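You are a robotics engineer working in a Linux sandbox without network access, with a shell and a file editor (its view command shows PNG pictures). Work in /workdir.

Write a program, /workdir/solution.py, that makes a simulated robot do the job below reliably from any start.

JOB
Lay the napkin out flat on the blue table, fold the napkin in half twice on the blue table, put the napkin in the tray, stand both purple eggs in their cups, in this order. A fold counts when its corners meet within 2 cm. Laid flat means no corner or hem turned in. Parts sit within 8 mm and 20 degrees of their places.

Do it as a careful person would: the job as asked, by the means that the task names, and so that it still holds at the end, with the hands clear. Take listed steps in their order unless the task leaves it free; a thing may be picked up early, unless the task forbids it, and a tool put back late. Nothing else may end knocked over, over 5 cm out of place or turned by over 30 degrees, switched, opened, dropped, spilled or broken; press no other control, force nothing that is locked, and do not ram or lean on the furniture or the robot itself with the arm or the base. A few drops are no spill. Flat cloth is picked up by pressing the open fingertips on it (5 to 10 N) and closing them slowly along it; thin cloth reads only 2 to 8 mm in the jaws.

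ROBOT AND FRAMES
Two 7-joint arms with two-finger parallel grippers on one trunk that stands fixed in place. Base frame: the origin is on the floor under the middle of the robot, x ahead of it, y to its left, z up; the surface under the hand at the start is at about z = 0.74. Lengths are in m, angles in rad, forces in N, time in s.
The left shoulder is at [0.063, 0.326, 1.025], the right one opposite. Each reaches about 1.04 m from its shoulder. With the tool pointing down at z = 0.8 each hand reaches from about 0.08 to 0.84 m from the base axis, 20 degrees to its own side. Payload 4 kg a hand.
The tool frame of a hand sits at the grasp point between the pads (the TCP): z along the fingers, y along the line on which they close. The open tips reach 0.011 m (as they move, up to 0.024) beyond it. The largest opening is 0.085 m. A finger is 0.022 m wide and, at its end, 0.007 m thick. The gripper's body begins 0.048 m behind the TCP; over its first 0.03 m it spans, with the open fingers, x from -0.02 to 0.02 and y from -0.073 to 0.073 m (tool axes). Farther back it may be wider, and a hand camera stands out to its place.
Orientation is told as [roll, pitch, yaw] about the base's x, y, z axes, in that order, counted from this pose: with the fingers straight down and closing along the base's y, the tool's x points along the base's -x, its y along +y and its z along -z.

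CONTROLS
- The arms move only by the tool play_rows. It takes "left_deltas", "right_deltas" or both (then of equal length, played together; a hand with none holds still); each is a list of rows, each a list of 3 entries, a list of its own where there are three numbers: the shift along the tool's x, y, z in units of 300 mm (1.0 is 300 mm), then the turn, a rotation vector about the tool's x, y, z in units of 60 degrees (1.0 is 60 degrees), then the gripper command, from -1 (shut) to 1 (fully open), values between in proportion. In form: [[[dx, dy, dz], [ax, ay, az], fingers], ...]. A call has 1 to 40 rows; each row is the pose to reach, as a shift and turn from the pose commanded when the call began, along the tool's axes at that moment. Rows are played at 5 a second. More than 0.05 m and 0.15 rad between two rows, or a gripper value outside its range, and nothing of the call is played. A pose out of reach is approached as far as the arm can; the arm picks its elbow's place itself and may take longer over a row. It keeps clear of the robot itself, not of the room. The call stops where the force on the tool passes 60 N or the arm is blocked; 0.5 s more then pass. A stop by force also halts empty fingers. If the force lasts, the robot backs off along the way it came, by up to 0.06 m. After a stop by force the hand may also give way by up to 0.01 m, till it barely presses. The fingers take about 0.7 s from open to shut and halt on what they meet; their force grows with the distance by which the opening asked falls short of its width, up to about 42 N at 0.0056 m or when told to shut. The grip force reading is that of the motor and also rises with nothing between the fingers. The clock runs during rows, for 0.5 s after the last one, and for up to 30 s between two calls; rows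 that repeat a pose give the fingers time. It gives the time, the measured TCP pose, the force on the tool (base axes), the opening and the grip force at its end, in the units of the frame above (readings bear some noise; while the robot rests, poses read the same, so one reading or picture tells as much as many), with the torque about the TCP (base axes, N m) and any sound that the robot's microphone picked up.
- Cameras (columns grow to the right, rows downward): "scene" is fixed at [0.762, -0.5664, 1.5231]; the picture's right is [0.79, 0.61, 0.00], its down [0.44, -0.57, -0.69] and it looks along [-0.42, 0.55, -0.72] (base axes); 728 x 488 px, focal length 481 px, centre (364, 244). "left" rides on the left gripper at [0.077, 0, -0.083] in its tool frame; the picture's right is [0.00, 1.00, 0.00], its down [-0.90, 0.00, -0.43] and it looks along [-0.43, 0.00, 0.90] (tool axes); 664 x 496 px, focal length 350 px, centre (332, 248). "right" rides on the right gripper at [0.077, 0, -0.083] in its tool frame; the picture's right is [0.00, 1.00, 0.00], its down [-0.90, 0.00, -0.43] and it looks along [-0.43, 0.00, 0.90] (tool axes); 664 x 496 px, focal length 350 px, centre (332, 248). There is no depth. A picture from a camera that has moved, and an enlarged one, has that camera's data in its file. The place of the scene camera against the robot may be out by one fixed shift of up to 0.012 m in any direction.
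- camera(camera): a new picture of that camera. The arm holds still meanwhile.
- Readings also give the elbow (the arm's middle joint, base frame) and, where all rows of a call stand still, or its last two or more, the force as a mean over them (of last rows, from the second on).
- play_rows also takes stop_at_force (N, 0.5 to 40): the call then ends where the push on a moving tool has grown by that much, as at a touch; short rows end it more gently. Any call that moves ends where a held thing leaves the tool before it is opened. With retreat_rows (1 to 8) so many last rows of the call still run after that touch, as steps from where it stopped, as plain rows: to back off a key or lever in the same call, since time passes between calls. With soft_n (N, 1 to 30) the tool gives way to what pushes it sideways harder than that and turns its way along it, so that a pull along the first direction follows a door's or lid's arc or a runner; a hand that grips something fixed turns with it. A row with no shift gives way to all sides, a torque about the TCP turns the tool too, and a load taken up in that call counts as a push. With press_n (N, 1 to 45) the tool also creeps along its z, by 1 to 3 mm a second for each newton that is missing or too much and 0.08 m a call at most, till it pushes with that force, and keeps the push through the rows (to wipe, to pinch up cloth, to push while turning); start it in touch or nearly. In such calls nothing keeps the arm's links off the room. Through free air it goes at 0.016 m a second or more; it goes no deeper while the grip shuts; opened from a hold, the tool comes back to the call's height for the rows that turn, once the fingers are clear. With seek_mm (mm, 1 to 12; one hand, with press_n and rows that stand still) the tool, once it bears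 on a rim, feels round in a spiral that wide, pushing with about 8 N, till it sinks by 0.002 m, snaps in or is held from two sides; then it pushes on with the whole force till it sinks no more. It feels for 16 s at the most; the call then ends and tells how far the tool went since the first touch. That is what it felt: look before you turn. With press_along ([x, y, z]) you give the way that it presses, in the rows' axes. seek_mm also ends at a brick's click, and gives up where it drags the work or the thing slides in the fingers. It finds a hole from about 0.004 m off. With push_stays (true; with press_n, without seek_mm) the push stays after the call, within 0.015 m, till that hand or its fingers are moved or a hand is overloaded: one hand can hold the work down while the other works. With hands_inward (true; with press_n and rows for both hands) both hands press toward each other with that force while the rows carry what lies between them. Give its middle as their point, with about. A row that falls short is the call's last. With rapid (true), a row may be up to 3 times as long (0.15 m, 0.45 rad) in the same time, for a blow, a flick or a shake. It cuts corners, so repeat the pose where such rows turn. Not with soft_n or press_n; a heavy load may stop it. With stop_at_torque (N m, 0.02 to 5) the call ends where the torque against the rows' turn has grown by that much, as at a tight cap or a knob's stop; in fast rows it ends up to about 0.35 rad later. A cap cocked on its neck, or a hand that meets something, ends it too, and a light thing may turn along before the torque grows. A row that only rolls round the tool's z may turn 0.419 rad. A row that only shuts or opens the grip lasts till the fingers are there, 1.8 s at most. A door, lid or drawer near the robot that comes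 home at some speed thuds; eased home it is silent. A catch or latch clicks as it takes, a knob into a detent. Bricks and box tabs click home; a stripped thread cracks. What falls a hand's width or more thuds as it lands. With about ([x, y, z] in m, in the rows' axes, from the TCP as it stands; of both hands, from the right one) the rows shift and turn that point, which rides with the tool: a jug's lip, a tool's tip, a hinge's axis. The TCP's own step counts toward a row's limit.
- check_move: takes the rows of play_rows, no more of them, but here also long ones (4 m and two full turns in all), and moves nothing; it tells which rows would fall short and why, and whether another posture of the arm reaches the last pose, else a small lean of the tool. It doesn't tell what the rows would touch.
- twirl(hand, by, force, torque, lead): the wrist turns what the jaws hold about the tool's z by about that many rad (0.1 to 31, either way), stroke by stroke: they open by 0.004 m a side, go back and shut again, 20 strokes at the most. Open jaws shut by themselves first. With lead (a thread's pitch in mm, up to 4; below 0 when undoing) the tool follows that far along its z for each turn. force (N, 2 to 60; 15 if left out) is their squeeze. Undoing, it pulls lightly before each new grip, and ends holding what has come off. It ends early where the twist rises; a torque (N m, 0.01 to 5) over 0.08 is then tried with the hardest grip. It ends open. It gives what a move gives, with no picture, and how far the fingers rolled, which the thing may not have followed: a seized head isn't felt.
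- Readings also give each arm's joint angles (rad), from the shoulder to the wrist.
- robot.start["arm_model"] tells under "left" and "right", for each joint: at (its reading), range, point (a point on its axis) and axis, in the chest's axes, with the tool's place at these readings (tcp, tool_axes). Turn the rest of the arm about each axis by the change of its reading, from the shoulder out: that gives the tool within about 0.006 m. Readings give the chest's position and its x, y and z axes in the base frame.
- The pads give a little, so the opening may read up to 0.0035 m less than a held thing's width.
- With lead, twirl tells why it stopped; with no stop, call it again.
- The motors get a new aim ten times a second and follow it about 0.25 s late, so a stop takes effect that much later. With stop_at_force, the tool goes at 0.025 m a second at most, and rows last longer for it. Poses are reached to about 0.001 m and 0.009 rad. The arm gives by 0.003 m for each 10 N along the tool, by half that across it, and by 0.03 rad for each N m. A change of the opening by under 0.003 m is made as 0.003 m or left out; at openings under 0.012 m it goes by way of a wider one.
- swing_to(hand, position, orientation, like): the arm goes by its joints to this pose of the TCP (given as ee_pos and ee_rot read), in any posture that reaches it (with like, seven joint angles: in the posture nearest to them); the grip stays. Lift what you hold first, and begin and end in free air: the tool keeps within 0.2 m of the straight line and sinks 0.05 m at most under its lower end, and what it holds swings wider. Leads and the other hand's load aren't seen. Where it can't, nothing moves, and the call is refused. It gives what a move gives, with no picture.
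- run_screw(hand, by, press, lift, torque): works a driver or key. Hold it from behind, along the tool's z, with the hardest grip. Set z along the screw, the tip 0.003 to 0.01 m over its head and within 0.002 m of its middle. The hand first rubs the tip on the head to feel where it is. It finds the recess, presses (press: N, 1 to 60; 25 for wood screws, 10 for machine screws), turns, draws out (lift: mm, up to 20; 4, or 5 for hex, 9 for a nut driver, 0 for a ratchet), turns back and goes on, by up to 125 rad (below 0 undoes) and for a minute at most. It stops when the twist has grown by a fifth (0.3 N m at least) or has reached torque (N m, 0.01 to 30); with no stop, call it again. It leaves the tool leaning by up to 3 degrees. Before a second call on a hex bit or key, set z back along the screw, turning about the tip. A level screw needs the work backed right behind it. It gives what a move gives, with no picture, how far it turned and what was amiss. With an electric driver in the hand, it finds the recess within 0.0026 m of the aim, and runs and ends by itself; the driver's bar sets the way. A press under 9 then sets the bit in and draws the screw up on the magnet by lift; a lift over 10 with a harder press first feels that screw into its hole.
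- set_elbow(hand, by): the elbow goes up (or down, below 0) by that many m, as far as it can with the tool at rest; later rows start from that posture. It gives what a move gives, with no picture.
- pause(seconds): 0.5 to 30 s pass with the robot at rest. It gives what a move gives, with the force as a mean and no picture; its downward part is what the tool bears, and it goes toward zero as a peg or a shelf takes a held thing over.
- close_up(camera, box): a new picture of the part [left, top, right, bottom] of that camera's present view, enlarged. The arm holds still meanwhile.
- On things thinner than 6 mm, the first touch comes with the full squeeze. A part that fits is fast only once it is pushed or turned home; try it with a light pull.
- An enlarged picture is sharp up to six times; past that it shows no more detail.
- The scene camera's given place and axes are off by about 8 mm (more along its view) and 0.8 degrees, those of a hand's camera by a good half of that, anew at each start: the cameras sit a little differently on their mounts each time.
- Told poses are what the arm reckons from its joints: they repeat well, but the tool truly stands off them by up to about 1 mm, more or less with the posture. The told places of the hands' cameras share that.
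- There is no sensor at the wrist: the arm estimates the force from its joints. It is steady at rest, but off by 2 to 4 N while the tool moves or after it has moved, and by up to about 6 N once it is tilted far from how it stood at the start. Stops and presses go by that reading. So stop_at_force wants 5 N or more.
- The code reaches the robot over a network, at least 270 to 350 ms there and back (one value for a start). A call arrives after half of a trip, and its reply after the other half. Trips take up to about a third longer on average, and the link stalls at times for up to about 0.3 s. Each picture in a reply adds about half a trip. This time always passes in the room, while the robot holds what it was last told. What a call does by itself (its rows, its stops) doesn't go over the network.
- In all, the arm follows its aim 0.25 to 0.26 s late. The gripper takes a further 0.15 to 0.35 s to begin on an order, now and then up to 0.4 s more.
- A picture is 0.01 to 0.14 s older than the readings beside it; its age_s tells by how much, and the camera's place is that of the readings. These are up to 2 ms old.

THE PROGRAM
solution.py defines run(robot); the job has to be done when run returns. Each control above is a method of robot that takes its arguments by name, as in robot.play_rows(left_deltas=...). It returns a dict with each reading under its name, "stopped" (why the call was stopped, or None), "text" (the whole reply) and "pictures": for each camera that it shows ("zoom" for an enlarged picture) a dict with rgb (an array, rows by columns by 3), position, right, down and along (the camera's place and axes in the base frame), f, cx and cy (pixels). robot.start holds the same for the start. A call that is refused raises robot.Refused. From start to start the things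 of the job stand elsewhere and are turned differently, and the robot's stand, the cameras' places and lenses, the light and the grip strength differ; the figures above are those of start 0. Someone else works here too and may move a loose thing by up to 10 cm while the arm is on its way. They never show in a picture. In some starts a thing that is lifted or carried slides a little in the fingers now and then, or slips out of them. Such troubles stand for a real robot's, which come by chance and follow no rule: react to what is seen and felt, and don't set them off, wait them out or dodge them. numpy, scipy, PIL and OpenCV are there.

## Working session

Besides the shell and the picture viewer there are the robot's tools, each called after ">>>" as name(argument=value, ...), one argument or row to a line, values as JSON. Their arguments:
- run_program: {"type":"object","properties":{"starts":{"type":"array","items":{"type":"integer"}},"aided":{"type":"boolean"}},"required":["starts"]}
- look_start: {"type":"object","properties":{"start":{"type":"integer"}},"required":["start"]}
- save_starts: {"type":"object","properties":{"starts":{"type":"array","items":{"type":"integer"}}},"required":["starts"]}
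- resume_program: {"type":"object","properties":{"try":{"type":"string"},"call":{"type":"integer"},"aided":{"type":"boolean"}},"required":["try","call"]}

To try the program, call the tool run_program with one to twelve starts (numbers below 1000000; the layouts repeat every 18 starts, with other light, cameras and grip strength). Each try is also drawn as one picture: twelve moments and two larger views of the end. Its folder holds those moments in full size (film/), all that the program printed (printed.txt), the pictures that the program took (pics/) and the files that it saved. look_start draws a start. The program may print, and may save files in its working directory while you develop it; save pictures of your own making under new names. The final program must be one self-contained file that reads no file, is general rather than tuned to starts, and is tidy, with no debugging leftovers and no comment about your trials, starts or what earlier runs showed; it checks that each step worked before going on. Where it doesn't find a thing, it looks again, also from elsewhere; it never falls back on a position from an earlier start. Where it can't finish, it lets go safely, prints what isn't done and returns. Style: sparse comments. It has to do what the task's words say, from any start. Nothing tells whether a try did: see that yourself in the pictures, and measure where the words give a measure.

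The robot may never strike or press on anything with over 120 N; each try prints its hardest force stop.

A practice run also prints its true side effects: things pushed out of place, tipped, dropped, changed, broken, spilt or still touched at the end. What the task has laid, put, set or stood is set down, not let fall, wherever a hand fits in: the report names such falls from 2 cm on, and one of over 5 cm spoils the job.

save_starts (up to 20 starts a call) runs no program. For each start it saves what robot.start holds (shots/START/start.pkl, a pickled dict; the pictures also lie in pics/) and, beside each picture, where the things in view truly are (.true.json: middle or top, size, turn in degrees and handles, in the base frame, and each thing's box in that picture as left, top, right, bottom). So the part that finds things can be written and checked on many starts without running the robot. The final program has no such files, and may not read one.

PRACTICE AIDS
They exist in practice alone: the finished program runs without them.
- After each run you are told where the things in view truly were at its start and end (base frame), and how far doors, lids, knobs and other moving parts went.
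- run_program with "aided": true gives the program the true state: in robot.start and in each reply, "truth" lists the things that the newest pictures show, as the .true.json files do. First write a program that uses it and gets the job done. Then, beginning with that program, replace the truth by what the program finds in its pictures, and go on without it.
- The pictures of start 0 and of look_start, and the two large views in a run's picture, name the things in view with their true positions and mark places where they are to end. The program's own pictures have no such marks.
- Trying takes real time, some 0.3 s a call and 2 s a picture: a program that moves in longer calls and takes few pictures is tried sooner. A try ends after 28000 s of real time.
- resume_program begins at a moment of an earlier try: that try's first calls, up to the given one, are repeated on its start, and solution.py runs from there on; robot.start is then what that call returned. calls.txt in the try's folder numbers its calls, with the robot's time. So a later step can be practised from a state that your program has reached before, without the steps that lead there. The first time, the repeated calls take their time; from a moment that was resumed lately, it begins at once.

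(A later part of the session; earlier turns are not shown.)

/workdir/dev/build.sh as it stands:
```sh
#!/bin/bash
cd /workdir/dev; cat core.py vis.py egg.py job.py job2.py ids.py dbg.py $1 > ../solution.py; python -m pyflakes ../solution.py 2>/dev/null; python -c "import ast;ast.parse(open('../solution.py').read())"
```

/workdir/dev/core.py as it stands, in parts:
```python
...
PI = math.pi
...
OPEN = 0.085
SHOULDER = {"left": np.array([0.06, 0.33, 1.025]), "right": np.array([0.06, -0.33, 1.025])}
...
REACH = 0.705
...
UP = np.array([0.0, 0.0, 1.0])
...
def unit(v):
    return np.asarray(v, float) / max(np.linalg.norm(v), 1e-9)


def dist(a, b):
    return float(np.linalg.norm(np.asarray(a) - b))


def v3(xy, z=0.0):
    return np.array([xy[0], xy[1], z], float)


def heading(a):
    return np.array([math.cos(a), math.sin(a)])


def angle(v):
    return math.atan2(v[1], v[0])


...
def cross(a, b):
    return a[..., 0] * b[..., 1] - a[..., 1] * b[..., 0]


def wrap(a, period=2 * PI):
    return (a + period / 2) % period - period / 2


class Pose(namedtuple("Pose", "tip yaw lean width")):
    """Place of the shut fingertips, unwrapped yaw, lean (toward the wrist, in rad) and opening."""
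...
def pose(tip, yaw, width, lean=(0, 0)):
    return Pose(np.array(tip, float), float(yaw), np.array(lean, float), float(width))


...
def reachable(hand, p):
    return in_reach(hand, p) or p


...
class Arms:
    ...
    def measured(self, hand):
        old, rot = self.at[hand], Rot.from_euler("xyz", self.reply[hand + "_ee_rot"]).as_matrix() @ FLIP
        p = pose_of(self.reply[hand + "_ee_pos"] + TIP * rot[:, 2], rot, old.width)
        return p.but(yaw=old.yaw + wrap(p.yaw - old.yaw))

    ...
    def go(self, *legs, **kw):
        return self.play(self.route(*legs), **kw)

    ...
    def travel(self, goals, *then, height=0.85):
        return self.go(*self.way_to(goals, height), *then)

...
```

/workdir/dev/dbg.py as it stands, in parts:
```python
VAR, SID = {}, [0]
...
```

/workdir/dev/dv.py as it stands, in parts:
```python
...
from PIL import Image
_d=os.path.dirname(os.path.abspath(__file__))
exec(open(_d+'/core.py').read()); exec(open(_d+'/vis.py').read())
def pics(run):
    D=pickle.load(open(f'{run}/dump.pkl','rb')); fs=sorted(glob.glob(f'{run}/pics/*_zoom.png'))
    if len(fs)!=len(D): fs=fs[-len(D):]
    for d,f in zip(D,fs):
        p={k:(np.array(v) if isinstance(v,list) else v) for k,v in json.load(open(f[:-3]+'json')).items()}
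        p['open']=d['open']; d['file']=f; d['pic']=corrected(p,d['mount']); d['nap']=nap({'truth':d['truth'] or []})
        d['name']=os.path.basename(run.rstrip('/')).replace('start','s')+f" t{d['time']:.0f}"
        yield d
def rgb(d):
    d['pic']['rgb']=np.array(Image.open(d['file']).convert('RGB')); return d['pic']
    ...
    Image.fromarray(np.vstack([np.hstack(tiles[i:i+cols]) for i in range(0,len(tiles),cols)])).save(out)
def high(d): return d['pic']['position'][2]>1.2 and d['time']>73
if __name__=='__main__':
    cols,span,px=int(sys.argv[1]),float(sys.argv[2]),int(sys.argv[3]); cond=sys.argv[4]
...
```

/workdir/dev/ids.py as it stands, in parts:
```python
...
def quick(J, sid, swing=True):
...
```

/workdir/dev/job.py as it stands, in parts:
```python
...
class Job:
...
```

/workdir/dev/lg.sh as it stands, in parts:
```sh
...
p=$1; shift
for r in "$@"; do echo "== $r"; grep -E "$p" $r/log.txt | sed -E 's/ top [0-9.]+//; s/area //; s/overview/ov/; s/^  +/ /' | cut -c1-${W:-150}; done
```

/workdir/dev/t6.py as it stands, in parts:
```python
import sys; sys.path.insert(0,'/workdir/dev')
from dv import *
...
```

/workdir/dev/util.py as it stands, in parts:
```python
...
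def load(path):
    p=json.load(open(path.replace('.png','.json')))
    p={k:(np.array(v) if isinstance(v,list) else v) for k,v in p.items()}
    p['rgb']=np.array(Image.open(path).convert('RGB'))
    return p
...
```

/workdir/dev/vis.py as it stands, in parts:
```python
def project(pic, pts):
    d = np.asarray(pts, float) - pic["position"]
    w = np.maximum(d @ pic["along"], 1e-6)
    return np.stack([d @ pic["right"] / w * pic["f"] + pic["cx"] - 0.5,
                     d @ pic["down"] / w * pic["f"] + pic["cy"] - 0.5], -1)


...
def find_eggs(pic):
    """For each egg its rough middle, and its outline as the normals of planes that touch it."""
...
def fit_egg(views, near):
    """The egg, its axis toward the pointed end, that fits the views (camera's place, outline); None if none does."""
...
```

```bash
cd /workdir; for s in 1 4 9; do echo == $s; grep -v swing runs/039_start$s/log.txt | sed -E 's/Pose\(tip=array//g; s/lean=array//g; s/, width=[0-9.]+//g; s/([0-9]\.[0-9]{3})[0-9]+/\1/g; s/  +/ /g' | cut -c1-230 | head -40; done
```

```text
== 1
cups [[0.575, -0.196], [0.575, -0.264]]
EGGS 23.8 [[0.348, -0.410, 0.775], [0.661, -0.392, 0.775]] [None, None] [([0.346, -0.41, 0.761], 173.0, 90), ([0.666, -0.392, 0.761], 59.0, 90)]
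 fit 3 [0.345, -0.410, 0.761] [-0.992, 0.119, -0.032] 0.130 [np.float64(1.5), np.float64(11.7), np.float64(1.5), np.float64(1.5), np.float64(11.7)]
 try ([ 0.345, -0.410, 0.753]), yaw=3.022, ([0., 0.])) ([ 0.678 , -0.294 , 0.754]), yaw=4.319, ([0., 0.])) 0.804
 can every row is in reach
 fit 4 [0.345, -0.410, 0.761] [-0.992, 0.117, -0.024] 0.127 [np.float64(2.1), np.float64(15.8), np.float64(2.1), np.float64(2.1), np.float64(15.8)]
 grip 43.5 0.042 13.9
 set 52.2 0.042 [-0.6, -1.0, -1.8]
cups [[0.574, -0.196], [0.575, -0.264]]
EGGS 64.1 [[0.661, -0.392, 0.775], [0.676, -0.295, 0.775]] [None, None] [([0.681, -0.294, 0.761], -22.0, 90), ([0.666, -0.392, 0.761], 59.0, 90)]
 fit 3 [0.680, -0.294, 0.761] [-0.376, -0.926, 0.011] 0.193 [np.float64(11.8), np.float64(11.8), np.float64(11.8), np.float64(2.7), np.float64(2.7)]
 try ([ 0.683, -0.288, 0.756]), yaw=4.326, ([-0.323, -0.796])) ([ 0.574, -0.201, 0.784]), yaw=4.719, ([-0.004, 0.699])) 0.804
 can every row is in reach
 fit 4 [0.680, -0.294, 0.761] [-0.378, -0.925, 0.012] 0.209 [np.float64(15.1), np.float64(15.1), np.float64(15.1), np.float64(4.1), np.float64(4.1)]
 grip 84.8 0.041 10.9
 set 91.1 0.041 [-1.5, 0.6, 0.4]
cups [[0.574, -0.195], [0.575, -0.264]]
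EGGS 102.9 [[0.577, -0.193, 0.775], [0.661, -0.392, 0.775]] [0, None] [([0.575, -0.197, 0.79], 79.0, 0), ([0.666, -0.392, 0.761], 59.0, 90)]
 fit 3 [0.575, -0.196, 0.790] [-0.018, -0.019, 0.999] 0.265 [np.float64(4.8), np.float64(5.8), np.float64(5.8), np.float64(4.8), np.float64(4.8)]
 fit 3 [0.665, -0.392, 0.761] [0.508, 0.860, -0.037] 0.164 [np.float64(1.9), np.float64(1.9), np.float64(1.9), np.float64(11.3), np.float64(11.3)]
 try ([ 0.665, -0.392, 0.753]), yaw=4.178, ([0., 0.])) ([ 0.629, -0.439, 0.754 ]), yaw=4.712, ([0., 0.])) 0.804
 can every row is in reach
 fit 4 [0.666, -0.392, 0.761] [0.508, 0.859, -0.039] 0.157 [np.float64(15.0), np.float64(2.9), np.float64(2.9), np.float64(15.0), np.float64(15.0)]
 grip 133.4 0.042 13.8
 set 139.6 0.042 [-0.7, 1.3, 0.1]
cups [[0.574, -0.195], [0.574, -0.264]]
EGGS 151.2 [[0.578, -0.193, 0.775], [0.639, -0.437, 0.775]] [0, None] [([0.575, -0.197, 0.79], 79.0, 0), ([0.643, -0.438, 0.761], 14.0, 96)]
 fit 3 [0.575, -0.196, 0.790] [-0.025, -0.021, 0.999] 0.262 [np.float64(5.0), np.float64(5.9), np.float64(5.9), np.float64(5.0), np.float64(5.0)]
 fit 3 [0.643, -0.437, 0.761] [-0.071, 0.988, -0.132] 0.138 [np.float64(2.6), np.float64(11.1), np.float64(2.6), np.float64(2.6), np.float64(11.1)]
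 try ([ 0.643, -0.444, 0.757]), yaw=1.642, ([-0.072, 1.001])) ([ 0.574, -0.259 , 0.784]), yaw=1.642, ([ 0.050, -0.698])) 0.804
 can right hand would fall short: row 8, 9, 10, 11, 12, 13, 14, 15, 16, 17, 18, 19, 20, 21, 22, 23, 24, 25, 26, 27, 28, 29, 30, 31, 32, 33, 34, 35, 36 (row 8: joint 7 at its end (1 is at the shoulder); sho
 try ([ 0.643, -0.444, 0.757]), yaw=1.642, ([-0.072, 1.001])) ([ 0.572, -0.260, 0.784]), yaw=2.035, ([ 0.313 , -0.625])) 0.804
 can right hand would fall short: row 8, 9, 10, 11, 12, 13, 14, 15, 16, 17, 18, 19, 20, 21, 22, 23, 24, 25, 26, 27, 28, 29, 30, 31, 32, 33, 34, 35, 36 (row 8: joint 7 at its end (1 is at the shoulder); sho
 try ([ 0.643, -0.444, 0.757]), yaw=1.642, ([-0.072, 1.001])) ([ 0.570 , -0.261, 0.784]), yaw=2.428, ([ 0.529, -0.458])) 0.804
 can right hand would fall short: row 8, 9, 10, 11, 12, 13, 14, 15, 16, 17, 18, 19, 20, 21, 22, 23, 24, 25, 26, 27, 28, 29, 30, 31, 32, 33, 34, 35, 36 (row 8: joint 7 at its end (1 is at the shoulder); sho
 try ([ 0.643, -0.444, 0.757]), yaw=1.642, ([-0.072, 1.001])) ([ 0.575, -0.269, 0.784]), yaw=4.784, ([-0.050, 0.698])) 0.804
 can right hand would fall short: row 5, 6, 7, 8, 9, 10, 11, 12, 13, 14, 15 (row 5: joint 7 at its end (1 is at the shoulder); short by 0.014 m and 0.209 rad; another posture of the arm reaches the last po
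 try ([ 0.643, -0.444, 0.757]), yaw=1.642, ([-0.072, 1.001])) ([ 0.573, -0.269, 0.784]), yaw=4.391, ([0.220 , 0.664])) 0.86
 can right hand would fall short: row 4, 5, 6, 7, 8, 9, 10, 11, 12, 13, 14, 15 (row 4: joint 7 at its end (1 is at the shoulder); short by 0.006 m and 0.087 rad; another posture of the arm reaches the last
 try ([ 0.643, -0.444, 0.757]), yaw=1.642, ([-0.072, 1.001])) ([ 0.571, -0.268, 0.784]), yaw=3.999, ([0.458, 0.529])) 0.86
== 4
cups [[0.624, -0.196], [0.624, -0.264]]
EGGS 22.9 [[0.541, -0.404, 0.775], [0.709, -0.436, 0.775]] [None, None] [([0.715, -0.438, 0.761], 69.0, 90), ([0.542, -0.405, 0.775], 88.0, 0)]
 fit 3 [0.541, -0.403, 0.776] [0.168, -0.001, 0.985] 0.580 [np.float64(14.4), np.float64(14.4), np.float64(14.4), np.float64(14.7), np.float64(14.4)]
 try ([ 0.539, -0.403, 0.768]), yaw=3.534, ([ 0.169, -0.000])) ([ 0.624, -0.196 , 0.782 ]), yaw=3.534, ([-3.396e-16, -7.779e-18])) 0.804
 can every row is in reach
 fit 4 [0.541, -0.403, 0.776] [0.187, 0.006, 0.982] 0.512 [np.float64(17.3), np.float64(17.3), np.float64(17.3), np.float64(17.9), np.float64(17.9)]
 grip 41.6 0.042 19.9
 set 47.6 0.042 [-2.9, 0.1, -2.5]
cups [[0.625, -0.194], [0.624, -0.264]]
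EGGS 58.9 [[0.625, -0.193, 0.775], [0.709, -0.436, 0.775]] [0, None] [([0.715, -0.438, 0.761], 69.0, 90), ([0.622, -0.197, 0.789], 89.0, 18)]
 fit 3 [0.622, -0.197, 0.790] [-0.275, -0.104, 0.955] 0.250 [np.float64(5.0), np.float64(7.1), np.float64(7.1), np.float64(5.0), np.float64(5.0)]
 try ([ 0.624, -0.196, 0.782]), yaw=3.534, ([-0.279, -0.105])) ([ 0.625, -0.194, 0.782 ]), yaw=3.534, ([ 0., -0.])) 0.804
 can every row is in reach
 fit 4 [0.622, -0.197, 0.790] [-0.275, -0.098, 0.956] 0.216 [np.float64(6.0), np.float64(8.7), np.float64(6.0), np.float64(6.0), np.float64(8.7)]
 grip 79.8 0.042 19.2
 set 83.7 0.042 [-2.6, -1.3, -1.9]
cups [[0.626, -0.192], [0.624, -0.264]]
EGGS 95.9 [[0.628, -0.190, 0.775], [0.709, -0.436, 0.775]] [0, None] [([0.715, -0.438, 0.761], 69.0, 90), ([0.626, -0.195, 0.79], 88.0, 0)]
 fit 3 [0.625, -0.194, 0.790] [-0.029, -0.017, 0.999] 0.283 [np.float64(6.1), np.float64(7.1), np.float64(7.1), np.float64(6.1), np.float64(6.1)]
 fit 3 [0.714, -0.436, 0.761] [0.340, 0.940, -0.010] 0.205 [np.float64(10.5), np.float64(3.1), np.float64(3.1), np.float64(10.5), np.float64(10.5)]
 try ([ 0.714, -0.436, 0.753]), yaw=1.222, ([0., 0.])) ([ 0.709, -0.439, 0.754 ]), yaw=3.926, ([0., 0.])) 0.804
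 can every row is in reach
 fit 4 [0.715, -0.436, 0.761] [0.336, 0.941, 0.006] 0.227 [np.float64(4.5), np.float64(4.5), np.float64(4.5), np.float64(14.0), np.float64(14.0)]
 grip 129.1 0.042 15.6
 set 139.3 0.042 [-1.2, 0.3, -1.3]
cups [[0.626, -0.192], [0.624, -0.263]]
EGGS 150.3 [[0.628, -0.190, 0.775], [0.703, -0.437, 0.775]] [0, None] [([0.709, -0.44, 0.761], -100.0, 96), ([0.626, -0.195, 0.79], 88.0, 0)]
 fit 3 [0.625, -0.194, 0.790] [-0.041, -0.024, 0.998] 0.327 [np.float64(6.4), np.float64(7.2), np.float64(7.2), np.float64(6.4), np.float64(6.4)]
 fit 3 [0.708, -0.439, 0.761] [-0.678, -0.731, -0.066] 0.134 [np.float64(12.3), np.float64(12.3), np.float64(12.3), np.float64(1.6), np.float64(1.6)]
 try ([ 0.712, -0.434, 0.756]), yaw=3.964, ([-0.637 , -0.687])) ([ 0.624, -0.268, 0.784]), yaw=4.749, ([-0.026, 0.699])) 0.804
 can every row is in reach
 fit 4 [0.708, -0.439, 0.761] [-0.677, -0.732, -0.067] 0.157 [np.float64(15.4), np.float64(15.4), np.float64(15.4), np.float64(2.6), np.float64(2.6)]
 grip 182.1 0.042 15.5
 set 188.6 0.042 [-0.8, 1.7, -1.6]
cups [[0.625, -0.192], [0.624, -0.264]]
EGGS 199.8 [[0.626, -0.263, 0.775], [0.627, -0.190, 0.775]] [1, 0] [([0.624, -0.267, 0.789], 92.0, 18), ([0.626, -0.195, 0.79], 88.0, 0)]
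 fit 3 [0.624, -0.266, 0.79] [-0.057, -0.272, 0.960] 0.228 [np.float64(3.1), np.float64(6.9), np.float64(6.9), np.float64(3.1), np.float64(3.1)]
 try ([ 0.624, -0.264 , 0.782]), yaw=3.926, ([-0.058, -0.276])) ([ 0.624, -0.264, 0.782 ]), yaw=3.926, ([0., 0.])) 0.804
 can every row is in reach
 fit 4 [0.624, -0.266, 0.790] [-0.048, -0.270, 0.961] 0.221 [np.float64(4.3), np.float64(4.3), np.float64(4.3), np.float64(9.0), np.float64(9.0)]
== 9
cups [[0.525, -0.045], [0.525, -0.114]]
EGGS 25.9 [[0.267, -0.274, 0.775], [0.591, -0.289, 0.775]] [None, None] [([0.264, -0.277, 0.761], 26.0, 90), ([0.595, -0.292, 0.761], 42.0, 90)]
 ! 34.2 right hand out of reach, approached as far as the arm can: row 5 (row 5: joint 4 at its end (1 is at the shoulder); short by 0.012 m and 0.052 rad)
 fit 3 [0.264, -0.276, 0.761] [0.888, 0.459, 0.008] 0.121 [np.float64(11.3), np.float64(1.2), np.float64(1.2), np.float64(11.3), np.float64(11.3)]
 try ([ 0.258, -0.279, 0.756]), yaw=6.760, ([0.766, 0.396])) ([ 0.527, -0.050, 0.784]), yaw=5.189, ([-0.321 , 0.621])) 0.804
 can every row is in reach
 ! 43.6 right hand out of reach, approached as far as the arm can: row 11 (row 11: joint 3, 7 at its end (1 is at the shoulder); short by 0.004 m and 0.105 rad)
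 fit 4 [0.264, -0.276, 0.761] [0.889, 0.457, 0.009] 0.167 [np.float64(15.5), np.float64(3.4), np.float64(3.4), np.float64(15.5), np.float64(15.5)]
 ! 45.3 right hand out of reach, approached as far as the arm can: row 1 (row 1: joint 3, 7 at its end (1 is at the shoulder); short by 0.023 m and 0.07 rad)
cups [[0.524, -0.045], [0.524, -0.114]]
EGGS 59.8 [[0.267, -0.274, 0.775], [0.591, -0.289, 0.775]] [None, None] [([0.264, -0.277, 0.761], 26.0, 90), ([0.595, -0.292, 0.761], 42.0, 90)]
 ! 68.7 right hand out of reach, approached as far as the arm can: row 5 (row 5: joint 4 at its end (1 is at the shoulder); short by 0.018 m and 0.087 rad)
 fit 3 [0.264, -0.276, 0.761] [0.892, 0.451, 0.011] 0.137 [np.float64(11.5), np.float64(1.5), np.float64(1.5), np.float64(11.5), np.float64(11.5)]
 try ([ 0.258, -0.279, 0.756]), yaw=6.751, ([0.766, 0.387])) ([ 0.527, -0.050, 0.784]), yaw=5.180, ([-0.316, 0.624])) 0.804
 can every row is in reach
 ! 77.8 right hand out of reach, approached as far as the arm can: row 11 (row 11: joint 3, 7 at its end (1 is at the shoulder); short by 0.004 m and 0.105 rad)
 fit 4 [0.264, -0.276, 0.761] [0.891, 0.453, 0.008] 0.154 [np.float64(15.2), np.float64(2.6), np.float64(2.6), np.float64(15.2), np.float64(15.2)]
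 ! 80.1 right hand out of reach, approached as far as the arm can: row 1 (row 1: joint 3, 7 at its end (1 is at the shoulder); short by 0.023 m and 0.07 rad)
cups [[0.524, -0.045], [0.525, -0.114]]
EGGS 94.5 [[0.267, -0.274, 0.775], [0.592, -0.289, 0.775]] [None, None] [([0.264, -0.277, 0.761], 26.0, 90), ([0.595, -0.292, 0.761], 42.0, 90)]
 ! 103.5 right hand out of reach, approached as far as the arm can: row 5 (row 5: joint 4 at its end (1 is at the shoulder); short by 0.015 m and 0.07 rad)
 fit 3 [0.264, -0.276, 0.761] [0.888, 0.458, 0.000] 0.151 [np.float64(11.5), np.float64(2.1), np.float64(2.1), np.float64(11.5), np.float64(11.5)]
 try ([ 0.258, -0.279, 0.755]), yaw=6.758, ([0.773, 0.398])) ([ 0.527, -0.050, 0.784]), yaw=5.188, ([-0.320, 0.622 ])) 0.804
 can every row is in reach
 ! 113.0 right hand out of reach, approached as far as the arm can: row 11 (row 11: joint 3, 7 at its end (1 is at the shoulder); short by 0.004 m and 0.105 rad)
 fit 4 [0.264, -0.276, 0.761] [0.889, 0.457, -0.000] 0.158 [np.float64(15.1), np.float64(3.0), np.float64(3.0), np.float64(15.1), np.float64(15.1)]
 ! 114.7 right hand out of reach, approached as far as the arm can: row 1 (row 1: joint 3, 7 at its end (1 is at the shoulder); short by 0.023 m and 0.07 rad)
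cups [[0.525, -0.045], [0.525, -0.114]]
EGGS 129.3 [[0.267, -0.274, 0.775], [0.592, -0.289, 0.775]] [None, None] [([0.264, -0.277, 0.761], 26.0, 90), ([0.595, -0.292, 0.761], 42.0, 90)]
 ! 138.4 right hand out of reach, approached as far as the arm can: row 5 (row 5: joint 4 at its end (1 is at the shoulder); short by 0.017 m and 0.087 rad)
 fit 3 [0.264, -0.276, 0.761] [0.891, 0.453, 0.010] 0.190 [np.float64(12.0), np.float64(2.4), np.float64(2.4), np.float64(12.0), np.float64(12.0)]
 try ([ 0.258, -0.279, 0.756]), yaw=6.753, ([0.766, 0.389])) ([ 0.527, -0.050, 0.784]), yaw=5.182, ([-0.317, 0.624])) 0.804
 can every row is in reach
 ! 148.0 right hand out of reach, approached as far as the arm can: row 11 (row 11: joint 3, 7 at its end (1 is at the shoulder); short by 0.004 m and 0.105 rad)
 fit 4 [0.264, -0.276, 0.761] [0.891, 0.453, 0.011] 0.217 [np.float64(15.8), np.float64(3.7), np.float64(3.7), np.float64(15.8), np.float64(15.8)]
 ! 149.6 right hand out of reach, approached as far as the arm can: row 1 (row 1: joint 3, 7 at its end (1 is at the shoulder); short by 0.023 m and 0.07 rad)
cups [[0.525, -0.045], [0.525, -0.114]]
EGGS 163.6 [[0.267, -0.275, 0.775], [0.591, -0.289, 0.775]] [None, None] [([0.264, -0.277, 0.761], 26.0, 90), ([0.595, -0.292, 0.761], 42.0, 90)]
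 ! 172.8 right hand out of reach, approached as far as the arm can: row 5 (row 5: joint 4 at its end (1 is at the shoulder); short by 0.015 m and 0.07 rad)
 fit 3 [0.264, -0.276, 0.761] [0.891, 0.454, 0.002] 0.154 [np.float64(11.6), np.float64(2.4), np.float64(2.4), np.float64(11.6), np.float64(11.6)]
```

```bash
cd /workdir/dev; cat > e20.py <<'E'


def main(robot):
    J = Job(robot); A = J.arms
    quick(J, SID[0])
    A.travel({"left": pose([0.4, 0.6, 1.05], PI, OPEN)})
    out = []
    for xy in ((0.67, -0.05), (0.52, -0.25), (0.76, -0.42), (0.55, -0.42), (0.4, -0.4), (0.28, -0.28)):
        for lam in (0.87, -0.7):
            for sgn in (1, -1):
                y0 = angle(np.array(xy) - SHOULDER["right"][:2]) + 3.45
                A.go({"right": reachable("right", pose([*xy, 0.92], y0, OPEN))})
                for yaw in y0 + sgn * np.arange(0, 3.3, 0.4):
                    p = pose([*xy, 0.88], yaw, OPEN, lam * heading(yaw))
                    if not 0.28 < dist(p.wrist, SHOULDER["right"]) < REACH:
                        continue
                    A.go({"right": p})
                    out.append((tuple(p), tuple(A.measured("right")), A.reply["right_joint angles"], A.reply["right_elbow"], "out of reach" in A.reply["text"]))
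                    if out[-1][-1]:
                        break
    import pickle
    pickle.dump((out, robot.start["arm_model"]), open("poses.pkl", "wb"))
E
./build.sh e20.py
```

```text
(no output)
```

>>> run_program(
  starts=[9],
)

```text
start 9: the program ran to its end; ended at 373 s after 150 calls; force stops 0; side effects: none; picture: runs/040_start9/film.png
truly, at the start (base frame, m): napkin middle [0.484, 0.236, 0.755], its own corners [[0.448, 0.221, 0.741], [0.393, 0.289, 0.745], [0.506, 0.329, 0.741], [0.594, 0.114, 0.741]], 32% lying open; blue table top [0.547, 0.398, 0.74], turned 90.0 degrees; breakfast tray top [0.402, -0.08, 0.745], turned -90.0 degrees; purple egg middle [0.264, -0.277, 0.761], turned 26.0 degrees; purple egg middle [0.595, -0.292, 0.761], turned 42.0 degrees; double egg cup middle [0.525, -0.08, 0.76], turned 90.0 degrees; tray middle [0.402, -0.08, 0.75], turned -90.0 degrees; drying stand middle [0.437, -0.265, 0.747], turned -180.0 degrees; green iced cake middle [0.367, 0.6, 0.752], turned -175.0 degrees
truly, at the end (base frame, m): napkin middle [0.484, 0.236, 0.755], its own corners [[0.448, 0.221, 0.741], [0.393, 0.289, 0.745], [0.506, 0.329, 0.741], [0.594, 0.114, 0.741]], 32% lying open; blue table top [0.547, 0.398, 0.74], turned 90.0 degrees; breakfast tray top [0.433, -0.115, 0.745], turned -91.0 degrees; purple egg middle [0.264, -0.277, 0.761], turned 26.0 degrees; purple egg middle [0.595, -0.292, 0.761], turned 42.0 degrees; drying stand middle [0.437, -0.266, 0.747], turned 179.0 degrees; tray middle [0.433, -0.115, 0.75], turned -91.0 degrees; green iced cake middle [0.367, 0.6, 0.752], turned -175.0 degrees; pink cake box right side middle [0.4, 0.692, 0.741], turned to 0.0 degrees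 (shut 90.0, open 0.0); pink cake box right front ear middle [0.31, 0.692, 0.741], turned to -0.0 degrees (shut 90.0, open 0.0); pink cake box right back ear middle [0.488, 0.692, 0.741], turned to 0.0 degrees (shut 90.0, open 0.0); double egg cup middle [0.553, -0.113, 0.76], turned 90.0 degrees; pink cake box middle [0.4, 0.8, 0.741], turned -90.0 degrees; pink cake box right lid wing middle [0.574, 0.702, 0.741], turned to 0.0 degrees (shut 90.0, open 0.0); pink cake box front wall middle [0.312, 0.8, 0.741], turned to -0.0 degrees (shut 90.0, open 0.0); pink cake box back wall middle [0.489, 0.8, 0.741], turned to -0.0 degrees (shut 90.0, open 0.0)
truly, parts that move: pink cake box right side turns from 90 (shut) to 0 (open) degrees: 0 at the start, 0 to 0 on the way, 0 at the end; pink cake box right front ear turns from 90 (shut) to 0 (open) degrees: -0 at the start, -0 to -0 on the way, -0 at the end; pink cake box right back ear turns from 90 (shut) to 0 (open) degrees: 0 at the start, 0 to 0 on the way, 0 at the end; pink cake box right lid wing turns from 90 (shut) to 0 (open) degrees: 0 at the start, 0 to 0 on the way, 0 at the end; pink cake box front wall turns from 90 (shut) to 0 (open) degrees: -0 at the start, -0 to -0 on the way, -0 at the end; pink cake box back wall turns from 90 (shut) to 0 (open) degrees: -0 at the start, -0 to -0 on the way, -0 at the end; pink cake box lid turns from 90 (shut) to 0 (open) degrees: -0 at the start, -0 to -0 on the way, -0 at the end
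```

```bash
cd /workdir; cat > dev/x.py <<'E'
exec(open('/workdir/dev/core.py').read()); import pickle
out,m=pickle.load(open('/workdir/runs/040_start9/poses.pkl','rb'))
print([j['range'] for j in m['right']['joints']] if 'joints' in m['right'] else m['right'])
def tw(p,k):
    f=v3(unit((p.wrist-SHOULDER['right'])[:2]),-k)@p.rot
    return math.atan2(-f[1],f[0])
for k in (0,0.3,0.5,0.7,1.0):
    e=[wrap(tw(Pose(*q),k)-j[6]) for p,q,j,el,bad in out]; print(k,np.round([np.mean(e),np.std(e),np.min(e),np.max(e)],2))
for p,q,j,el,bad in out:
    p=Pose(*p)
    if bad or abs(j[6])>2.3: print(p.tip[:2],round(p.yaw,2),round(p.lean@heading(p.yaw),1),j,round(tw(p,0.5),2),round(dist(p.wrist,SHOULDER['right']),2),bad)
print(len(out))
E
python3 dev/x.py; grep -E "^ +!" runs/040_start9/log.txt | sed -E 's/.*\(row [0-9]+: //' | cut -c1-40 | sort | uniq -c
```

```text
{'at': [0.16493, 0.63705, -0.56618, 1.2322, 0.33371, 1.36258, 2.43229], 'range': [[-3.05433, 3.05433], [-2.19911, 2.19911], [-3.05433, 3.05433], [0.03491, 2.53073], [-3.05433, 3.05433], [-2.04204, 2.04204], [-3.05433, 3.05433]], 'point': [[0.06, -0.33, -0.1284], [0.0609, -0.3353, 0.0], [0.1854, -0.321, 0.1691], [0.3052, -0.2956, 0.3403], [0.4565, -0.1581, 0.2993], [0.5351, -0.0905, 0.2774], [0.5351, -0.0905, 0.11]], 'axis': [[0.0, 0.0, 1.0], [-0.1642, 0.9864, 0.0], [-0.5867, -0.0977, -0.8039], [-0.564, 0.7617, 0.3191], [-0.743, -0.6366, 0.2064], [-0.6509, 0.7592, -0.0014], [-0.0011, 0.0009, 1.0]], 'slides': [False, False, False, False, False, False, False], 'tcp': [0.5353, -0.0907, -0.0321], 'tool_axes': [[-1.0, 0.0006, -0.0011], [0.0006, 1.0, -0.0009], [0.0011, -0.0009, -1.0]]}
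0 [-0.44  2.13 -3.14  3.12]
0.3 [-0.38  2.13 -3.08  3.13]
0.5 [-0.49  2.1  -3.11  3.09]
0.7 [-0.43  2.11 -3.14  3.11]
1.0 [-0.36  2.13 -3.09  3.13]
[ 0.67 -0.05] 7.08 -0.7 [-0.415, 1.243, -1.482, 1.677, 1.618, 0.836, 2.548] 2.16 0.49 False
[ 0.67 -0.05] 1.08 -0.7 [-0.304, 0.916, -0.871, 1.538, 0.265, 0.428, -2.433] 1.76 0.53 False
[ 0.67 -0.05] 0.68 -0.7 [0.033, 0.686, -0.429, 1.74, 0.113, 0.099, -2.85] 2.4 0.48 False
[ 0.52 -0.25] 2.42 0.9 [0.925, 0.579, 0.248, 2.122, 1.232, 0.78, -2.501] 1.88 0.37 False
[ 0.52 -0.25] 2.02 0.9 [0.862, 0.71, 0.213, 1.784, 0.813, 1.079, -2.354] 2.1 0.47 False
[ 0.52 -0.25] 1.62 0.9 [0.773, 0.862, 0.241, 1.428, 0.553, 1.391, -2.337] 2.3 0.56 False
[ 0.52 -0.25] 1.22 0.9 [0.653, 1.023, 0.29, 1.068, 0.344, 1.714, -2.393] 2.51 0.64 False
[ 0.52 -0.25] 0.82 0.9 [0.496, 1.176, 0.333, 0.714, 0.145, 2.033, -2.541] 2.74 0.69 False
[ 0.52 -0.25] 3.62 -0.7 [0.527, 1.161, 0.852, 0.796, 2.737, -2.014, -2.557] -0.19 0.68 False
[ 0.52 -0.25] 3.22 -0.7 [0.269, 1.124, 0.421, 0.721, 2.822, -2.053, -3.039] 0.06 0.69 False
[ 0.52 -0.25] 2.82 -0.7 [0.305, 1.122, 0.698, 0.812, 2.56, -2.051, -3.058] 0.31 0.67 True
[ 0.76 -0.42] 6.52 -0.7 [-0.784, 0.93, -0.929, 1.559, 1.019, 0.391, 2.862] 2.17 0.52 False
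[ 0.55 -0.42] 2.47 -0.7 [-0.038, 1.126, 0.888, 0.808, 2.34, -2.047, -3.054] 0.31 0.7 True
[ 0.4 -0.4] 2.05 0.9 [1.243, 1.93, 2.395, 2.421, 1.916, -1.497, -3.068] 2.02 0.28 False
[ 0.4 -0.4] 1.65 0.9 [0.836, 2.124, 2.908, 2.302, 1.977, -2.051, -3.06] 2.2 0.38 True
[ 0.4 -0.4] 2.85 -0.7 [0.33, 1.147, 1.285, 1.393, 2.498, -1.944, -2.442] 0.05 0.57 False
[ 0.4 -0.4] 2.45 -0.7 [0.201, 1.112, 1.267, 1.463, 2.384, -1.984, -2.686] 0.28 0.56 False
[ 0.4 -0.4] 2.05 -0.7 [0.105, 1.058, 1.264, 1.609, 2.274, -1.96, -2.897] 0.5 0.52 False
[ 0.4 -0.4] 1.65 -0.7 [0.051, 1.026, 1.332, 1.806, 2.15, -1.939, -3.044] 0.71 0.47 False
[ 0.4 -0.4] 1.25 -0.7 [0.068, 1.117, 1.552, 1.998, 2.037, -2.051, -3.06] 0.93 0.4 True
[ 0.28 -0.28] 2.07 0.9 [1.468, 2.121, 2.92, 2.375, 2.409, -1.993, -3.061] 2.4 0.3 True
[ 0.28 -0.28] 2.87 -0.7 [0.777, 1.061, 1.442, 1.909, 2.505, -1.815, -2.377] 0.23 0.44 False
[ 0.28 -0.28] 2.47 -0.7 [0.613, 1.019, 1.445, 2.011, 2.435, -1.833, -2.543] 0.41 0.41 False
[ 0.28 -0.28] 2.07 -0.7 [0.48, 1.004, 1.513, 2.155, 2.368, -1.852, -2.646] 0.59 0.37 False
[ 0.28 -0.28] 1.67 -0.7 [0.363, 0.991, 1.628, 2.34, 2.33, -1.854, -2.71] 0.75 0.31 False
111
      1    ! 288.7 hardest press of base, trunk 
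      1    ! 288.7 the right forearm leant on so
      1    ! 292.2 hardest press of base, trunk 
      1    ! 292.2 the right forearm leant on so
      1    ! 294.3 hardest press of base, trunk 
      1    ! 296.0 hardest press of base, trunk 
      1    ! 297.7 hardest press of base, trunk 
      1    ! 299.4 hardest press of base, trunk 
      1    ! 301.1 hardest press of base, trunk 
      1    ! 302.9 hardest press of base, trunk 
      1    ! 307.2 hardest press of base, trunk 
      1    ! 309.2 hardest press of base, trunk 
      1    ! 310.9 hardest press of base, trunk 
      1    ! 312.6 hardest press of base, trunk 
      1    ! 314.2 hardest press of base, trunk 
      1    ! 315.9 hardest press of base, trunk 
      1    ! 317.7 hardest press of base, trunk 
      1    ! 322.0 hardest press of base, trunk 
      1    ! 323.3 hardest press of base, trunk 
      1    ! 326.6 hardest press of base, trunk 
      1    ! 328.5 hardest press of base, trunk 
      1    ! 330.5 hardest press of base, trunk 
      1    ! 332.4 hardest press of base, trunk 
      1    ! 334.4 hardest press of base, trunk 
      1    ! 336.3 hardest press of base, trunk 
      1    ! 340.5 hardest press of base, trunk 
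      1    ! 343.2 hardest press of base, trunk 
      1    ! 347.1 hardest press of base, trunk 
      1    ! 350.9 hardest press of base, trunk 
      1    ! 353.0 hardest press of base, trunk 
      1    ! 354.7 hardest press of base, trunk 
      1    ! 356.3 hardest press of base, trunk 
      1    ! 359.4 hardest press of base, trunk 
      1    ! 362.6 hardest press of base, trunk 
      1    ! 364.8 hardest press of base, trunk 
      1    ! 366.6 hardest press of base, trunk 
      1    ! 368.3 hardest press of base, trunk 
      1    ! 369.9 hardest press of base, trunk 
      1    ! 371.6 hardest press of base, trunk 
      1    ! 373.3 hardest press of base, trunk 
      4 joint 6, 7 at its end (1 is at the shoul
      1 joint 7 at its end (1 is at the shoulder
```

```bash
cd /workdir; cat > dev/x.py <<'E'
exec(open('/workdir/dev/core.py').read()); import pickle
out,m=pickle.load(open('/workdir/runs/040_start9/poses.pkl','rb'))
S=SHOULDER['right']
def wr(p,sw):
    v=p.wrist-S; d=np.linalg.norm(v); v=v/d
    side=unit(np.cross(v,UP)); up=np.cross(side,v)
    a=math.acos(np.clip((d*d+0.314**2-0.42**2)/(2*d*0.314),-1,1))
    f=(v*math.cos(a)-math.sin(a)*(up*math.cos(sw)+side*math.sin(sw)))@p.rot
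    return math.acos(f[2]),math.atan2(f[1],-f[0])
rows=[]
for p,q,j,el,bad in out:
    q=Pose(*q); v=unit(q.wrist-S); side=unit(np.cross(v,UP)); up=np.cross(side,v); e=np.array(el)-S
    rows.append((*q.tip[:2],q.yaw,q.lean@heading(q.yaw),dist(q.wrist,S),math.atan2(e@side,e@up),j[5],j[6],*wr(q,0.3),el[2]))
np.set_printoptions(linewidth=200,suppress=True,precision=2)
R=np.array(rows)
for r in R[::1]:
    if r[0]>0.45: print(' '.join(f'{x:5.2f}' for x in r))
E
python3 dev/x.py
```

```text
 0.67 -0.05  3.88  0.87  0.44  0.36 -0.19 -0.01  0.21  0.13  1.34
 0.67 -0.05  4.28  0.87  0.51  1.10  0.42  0.44  0.52  1.20  1.19
 0.67 -0.05  4.68  0.87  0.61  1.47  1.00  1.01  1.01  1.28  1.09
 0.67 -0.05  3.88  0.87  0.44  1.00  0.48 -1.18  0.21  0.13  1.23
 0.67 -0.05  3.48  0.87  0.42  1.03  1.01 -1.70  0.48 -0.83  1.22
 0.67 -0.05  3.08  0.87  0.47  0.99  1.36 -1.97  0.81 -0.98  1.22
 0.67 -0.05  2.68  0.86  0.55  0.98  1.62 -2.10  1.14 -1.03  1.20
 0.67 -0.05  2.28  0.87  0.65  0.93  1.81 -2.12  1.50 -1.08  1.17
 0.67 -0.05  5.48 -0.70  0.64  1.08  1.77  1.09  1.38  1.95  1.17
 0.67 -0.05  5.88 -0.70  0.56  1.07  1.56  1.21  1.02  1.87  1.21
 0.67 -0.05  6.28 -0.70  0.50  1.10  1.32  1.44  0.67  1.74  1.21
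 0.67 -0.05  6.68 -0.70  0.47  1.18  1.04  1.85  0.30  1.42  1.20
 0.67 -0.05  7.08 -0.70  0.49  1.31  0.84  2.55  0.19 -0.83  1.17
 0.67 -0.05  1.88 -0.71  0.69  1.06  1.42 -1.64  1.45 -1.78  1.15
 0.67 -0.05  1.48 -0.70  0.61  0.94  0.90 -2.02  0.95 -1.61  1.21
 0.67 -0.05  1.08 -0.70  0.53  0.68  0.43 -2.43  0.48 -1.36  1.28
 0.67 -0.05  0.68 -0.70  0.48  0.29  0.10 -2.85  0.10 -0.06  1.35
 0.52 -0.25  4.02  0.87  0.33  0.93  0.10  0.12  0.51  0.50  1.27
 0.52 -0.25  4.43  0.87  0.43  1.49  0.83  0.76  0.83  0.87  1.10
 0.52 -0.25  4.83  0.87  0.52  1.64  1.28  1.16  1.20  0.89  1.05
 0.52 -0.25  5.22  0.87  0.61  1.65  1.68  1.50  1.56  0.83  1.05
 0.52 -0.25  5.62  0.88  0.67  1.51  2.00  1.90  1.90  0.68  1.07
 0.52 -0.25  2.42  0.87  0.37 -0.11  0.78 -2.50  1.19 -0.52  1.38
 0.52 -0.25  2.02  0.86  0.47 -0.12  1.08 -2.35  1.40 -0.55  1.34
 0.52 -0.25  1.63  0.87  0.56 -0.16  1.39 -2.34  1.63 -0.54  1.30
 0.52 -0.25  1.23  0.87  0.64 -0.21  1.71 -2.39  1.88 -0.47  1.24
 0.52 -0.25  0.83  0.87  0.69 -0.26  2.03 -2.54  2.13 -0.35  1.19
 0.52 -0.25  3.62 -0.70  0.68  0.40  2.01  0.07  2.01  3.05  1.21
 0.52 -0.25  4.03 -0.70  0.66  0.43  1.90  0.29  1.89  2.81  1.24
 0.52 -0.25  4.42 -0.71  0.61  0.43  1.73  0.44  1.69  2.65  1.28
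 0.52 -0.25  4.83 -0.70  0.54  0.43  1.52  0.56  1.47  2.53  1.32
 0.52 -0.25  5.23 -0.70  0.46  0.43  1.32  0.65  1.24  2.44  1.35
 0.52 -0.25  5.63 -0.70  0.37  0.39  1.07  0.74  1.01  2.37  1.38
 0.52 -0.25  6.03 -0.70  0.31  0.36  0.81  0.82  0.77  2.32  1.40
 0.52 -0.25  6.82 -0.70  0.30  0.52  0.16  1.22  0.16 -3.04  1.38
 0.52 -0.25  3.62 -0.70  0.68 -0.75 -2.01 -2.56  2.01  3.05  1.19
 0.52 -0.25  3.22 -0.71  0.69 -0.34 -2.05 -3.04  2.04 -2.95  1.21
 0.52 -0.25  3.03 -0.68  0.68 -0.60 -2.05 -3.06  1.96 -2.80  1.20
 0.76 -0.42  3.32  0.87  0.47 -0.24 -0.60 -1.02  0.15  0.35  1.33
 0.76 -0.42  3.72  0.87  0.54 -0.25 -0.95 -1.09  0.54  1.32  1.30
 0.76 -0.42  4.12  0.87  0.64 -0.28 -1.35 -1.15  1.07  1.37  1.24
 0.76 -0.42  3.33  0.87  0.47 -0.38 -0.70 -1.09  0.15  0.32  1.32
 0.76 -0.42  2.92  0.87  0.46 -0.44 -0.35 -1.15  0.43 -0.97  1.32
 0.76 -0.42  2.53  0.87  0.50 -0.53  0.10 -1.35  0.78 -1.08  1.30
 0.76 -0.42  2.12  0.87  0.58 -0.56  0.66 -1.53  1.14 -1.11  1.25
 0.76 -0.42  1.73  0.87  0.69 -0.62  1.29 -1.63  1.54 -1.21  1.17
 0.76 -0.42  4.93 -0.70  0.67 -0.01  1.29  1.41  1.42  1.84  1.23
 0.76 -0.42  5.32 -0.70  0.59  0.00  0.85  1.52  1.04  1.77  1.30
 0.76 -0.42  5.73 -0.70  0.53  0.03  0.46  1.71  0.67  1.60  1.34
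 0.76 -0.42  6.12 -0.70  0.50  0.18  0.19  2.12  0.31  1.21  1.35
 0.76 -0.42  6.52 -0.70  0.52  0.73  0.39  2.86  0.25 -0.71  1.28
 0.76 -0.42  0.92 -0.70  0.64  0.15  1.06 -1.49  1.01 -1.54  1.27
 0.76 -0.42  0.52 -0.70  0.56  0.11  0.62 -1.64  0.53 -1.27  1.32
 0.76 -0.42  0.12 -0.70  0.51  0.04  0.27 -1.93  0.18 -0.15  1.35
 0.55 -0.42  3.67  0.87  0.35  0.82  0.07  1.29  0.50  0.59  1.29
 0.55 -0.42  4.07  0.87  0.45  0.93  0.61  1.46  0.84  0.92  1.24
 0.55 -0.42  4.47  0.87  0.55  1.02  1.11  1.65  1.23  0.94  1.19
 0.55 -0.42  4.87  0.87  0.63  1.08  1.58  1.85  1.62  0.87  1.15
 0.55 -0.42  5.27  0.87  0.70  1.10  2.02  2.13  2.02  0.73  1.12
 0.55 -0.42  2.47  0.87  0.31 -0.99 -0.40 -1.92  0.99 -0.53  1.26
 0.55 -0.42  2.07  0.87  0.40 -0.51  0.46 -2.09  1.18 -0.59  1.33
 0.55 -0.42  1.67  0.87  0.50 -0.47  0.92 -2.03  1.41 -0.62  1.30
 0.55 -0.42  1.28  0.87  0.59 -0.52  1.34 -2.05  1.67 -0.61  1.25
 0.55 -0.42  0.87  0.87  0.67 -0.59  1.76 -2.17  1.95 -0.56  1.19
 0.55 -0.42  3.67 -0.70  0.69  0.08  1.92  0.50  1.98  2.74  1.22
 0.55 -0.42  4.07 -0.70  0.63  0.10  1.66  0.67  1.75  2.58  1.27
 0.55 -0.42  4.47 -0.70  0.57  0.14  1.41  0.77  1.51  2.47  1.32
 0.55 -0.42  4.87 -0.70  0.49  0.15  1.14  0.85  1.26  2.37  1.36
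 0.55 -0.42  5.27 -0.70  0.40  0.14  0.84  0.90  1.01  2.30  1.39
 0.55 -0.42  5.67 -0.70  0.33  0.10  0.52  0.85  0.74  2.24  1.41
 0.55 -0.42  6.07 -0.70  0.30  0.23  0.36  0.73  0.42  2.25  1.41
 0.55 -0.42  6.47 -0.70  0.33  0.45  0.11  0.97  0.13 -2.99  1.38
 0.55 -0.42  2.59 -0.59  0.68 -0.77 -2.05 -3.05  1.87 -2.76  1.20
```

```bash
cd /workdir/dev; cat > t9.py <<'E'
import sys; exec(open('/workdir/dev/dv.py').read().split("if __name__")[0].replace("os.path.dirname(os.path.abspath(__file__))","'/workdir/dev'"))
log=lambda *a:None
for r in sys.argv[1:]:
    D=[d for d in pics('/workdir/runs/'+r)]
    for i in range(len(D)-2):
        if not all(d['pic']['position'][2]<1.07 for d in D[i:i+3]) or D[i-1]['pic']['position'][2]<1.07 and i>1 and r[:3]!='038': continue
        if r[:3]=='038' and D[i]['tag'][3:]!='0': continue
        pic=rgb(D[i]); eggs=[t for t in D[i]['truth'] if t['name']=='purple egg']
        t=min(eggs,key=lambda t:dist(project(pic,t['centre']),[332,248])); c=np.array(t['centre'])
        if t['tilt']>45: continue
        V=[(d['pic']['position'],n) for d in D[i:i+3] for p,n in find_eggs(rgb(d)) if dist(p[:2],c[:2])<0.025]
        o=[]
        for lim in (-1,-0.45,-0.3,-0.15):
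            e=fit_egg([(p,n[n[:,2]>lim]) for p,n in V],c)
            o.append(f"{np.round((e.middle-c)*1000,1)} {math.degrees(math.acos(e.axis[2])):.0f}")
        print(r,round(c[2],3),t['tilt'],*o)
E
python3 t9.py 038_start4 038_start10 039_start4 039_start1 | head -20
```

```text
038_start4 0.775 0 [-0.9  1.2 -1.5] 7 [-0.5  0.9  0.9] 6 [-0.4  0.9  0.8] 4 [-0.4  0.9  0.7] 4
038_start4 0.79 0 [0.  0.4 0.7] 1 [-0.   0.4  0.6] 1 [-0.   0.4  0.5] 1 [-0.1  0.3  0.5] 1
038_start10 0.775 0 [-0.6  0.8  0.9] 6 [-0.5  0.7  0.6] 4 [-0.4  0.7  0.5] 4 [-0.4  0.7  0.4] 3
038_start10 0.79 0 [0.8 0.2 0.2] 0 [0.8 0.4 0.1] 2 [0.8 0.4 0.1] 2 [0.7 0.4 0.1] 2
039_start4 0.775 0 [-0.9  1.2  1.7] 10 [-0.8  1.2  1.4] 7 [-0.3  1.2  0.9] 2 [-0.2  1.2  0.7] 0
039_start4 0.789 18 [ 0.1 -0.2  1.4] 17 [ 0.1 -0.2  1.2] 17 [ 0.1 -0.2  1.1] 17 [ 0.1 -0.2  1. ] 17
039_start4 0.79 0 [-0.4  0.7  0.7] 2 [-0.4  0.7  0.5] 2 [-0.4  0.8  0.4] 2 [-0.4  0.7  0.3] 2
039_start4 0.79 0 [-0.4  0.7  0.6] 3 [-0.5  0.8  0.4] 3 [-0.5  0.8  0.3] 3 [-0.6  0.8  0.2] 2
039_start4 0.789 18 [0.  0.5 1. ] 16 [0.  0.5 0.9] 17 [-0.   0.5  0.7] 17 [-0.   0.5  0.6] 18
039_start4 0.79 0 [ 0.1  0.3 -0.1] 3 [ 0.   0.3 -0.3] 2 [-0.   0.3 -0.7] 1 [-0.1  0.4 -0.9] 2
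039_start1 0.79 0 [0.1 0.2 0.3] 2 [0.1 0.2 0.1] 1 [0.1 0.2 0. ] 1 [ 0.1  0.2 -0. ] 1
039_start1 0.79 0 [0.1 0.3 0.4] 2 [0.1 0.3 0.3] 2 [0.1 0.3 0.2] 2 [0.1 0.3 0.1] 2
039_start1 0.79 0 [0.2 0.2 0.2] 2 [0.1 0.2 0. ] 2 [ 0.1  0.3 -0.1] 2 [ 0.1  0.2 -0.1] 2
039_start1 0.79 0 [0.3 0.2 0.3] 2 [0.2 0.2 0.2] 2 [0.2 0.2 0.1] 2 [0.2 0.2 0. ] 2
039_start1 0.79 0 [0.1 0.3 0.4] 2 [0.  0.3 0.3] 2 [-0.   0.3  0.1] 2 [-0.   0.3  0.1] 2
039_start1 0.79 0 [0.2 0.2 0.4] 2 [0.1 0.3 0.3] 2 [0.1 0.3 0.2] 3 [0.1 0.3 0.1] 3
039_start1 0.79 0 [0.2 0.3 0.4] 2 [0.2 0.4 0.3] 2 [0.1 0.4 0.2] 2 [0.1 0.4 0.1] 2
039_start1 0.79 0 [0.3 0.2 0.2] 2 [0.2 0.2 0.1] 2 [0.2 0.2 0. ] 2 [ 0.2  0.2 -0.1] 2
039_start1 0.79 0 [0.3 0.3 0.4] 2 [0.2 0.3 0.2] 2 [0.2 0.3 0.1] 2 [0.2 0.3 0.1] 2
039_start1 0.79 0 [0.2 0.3 0.3] 2 [0.2 0.3 0.2] 2 [0.1 0.4 0. ] 2 [ 0.1  0.3 -0. ] 2
```

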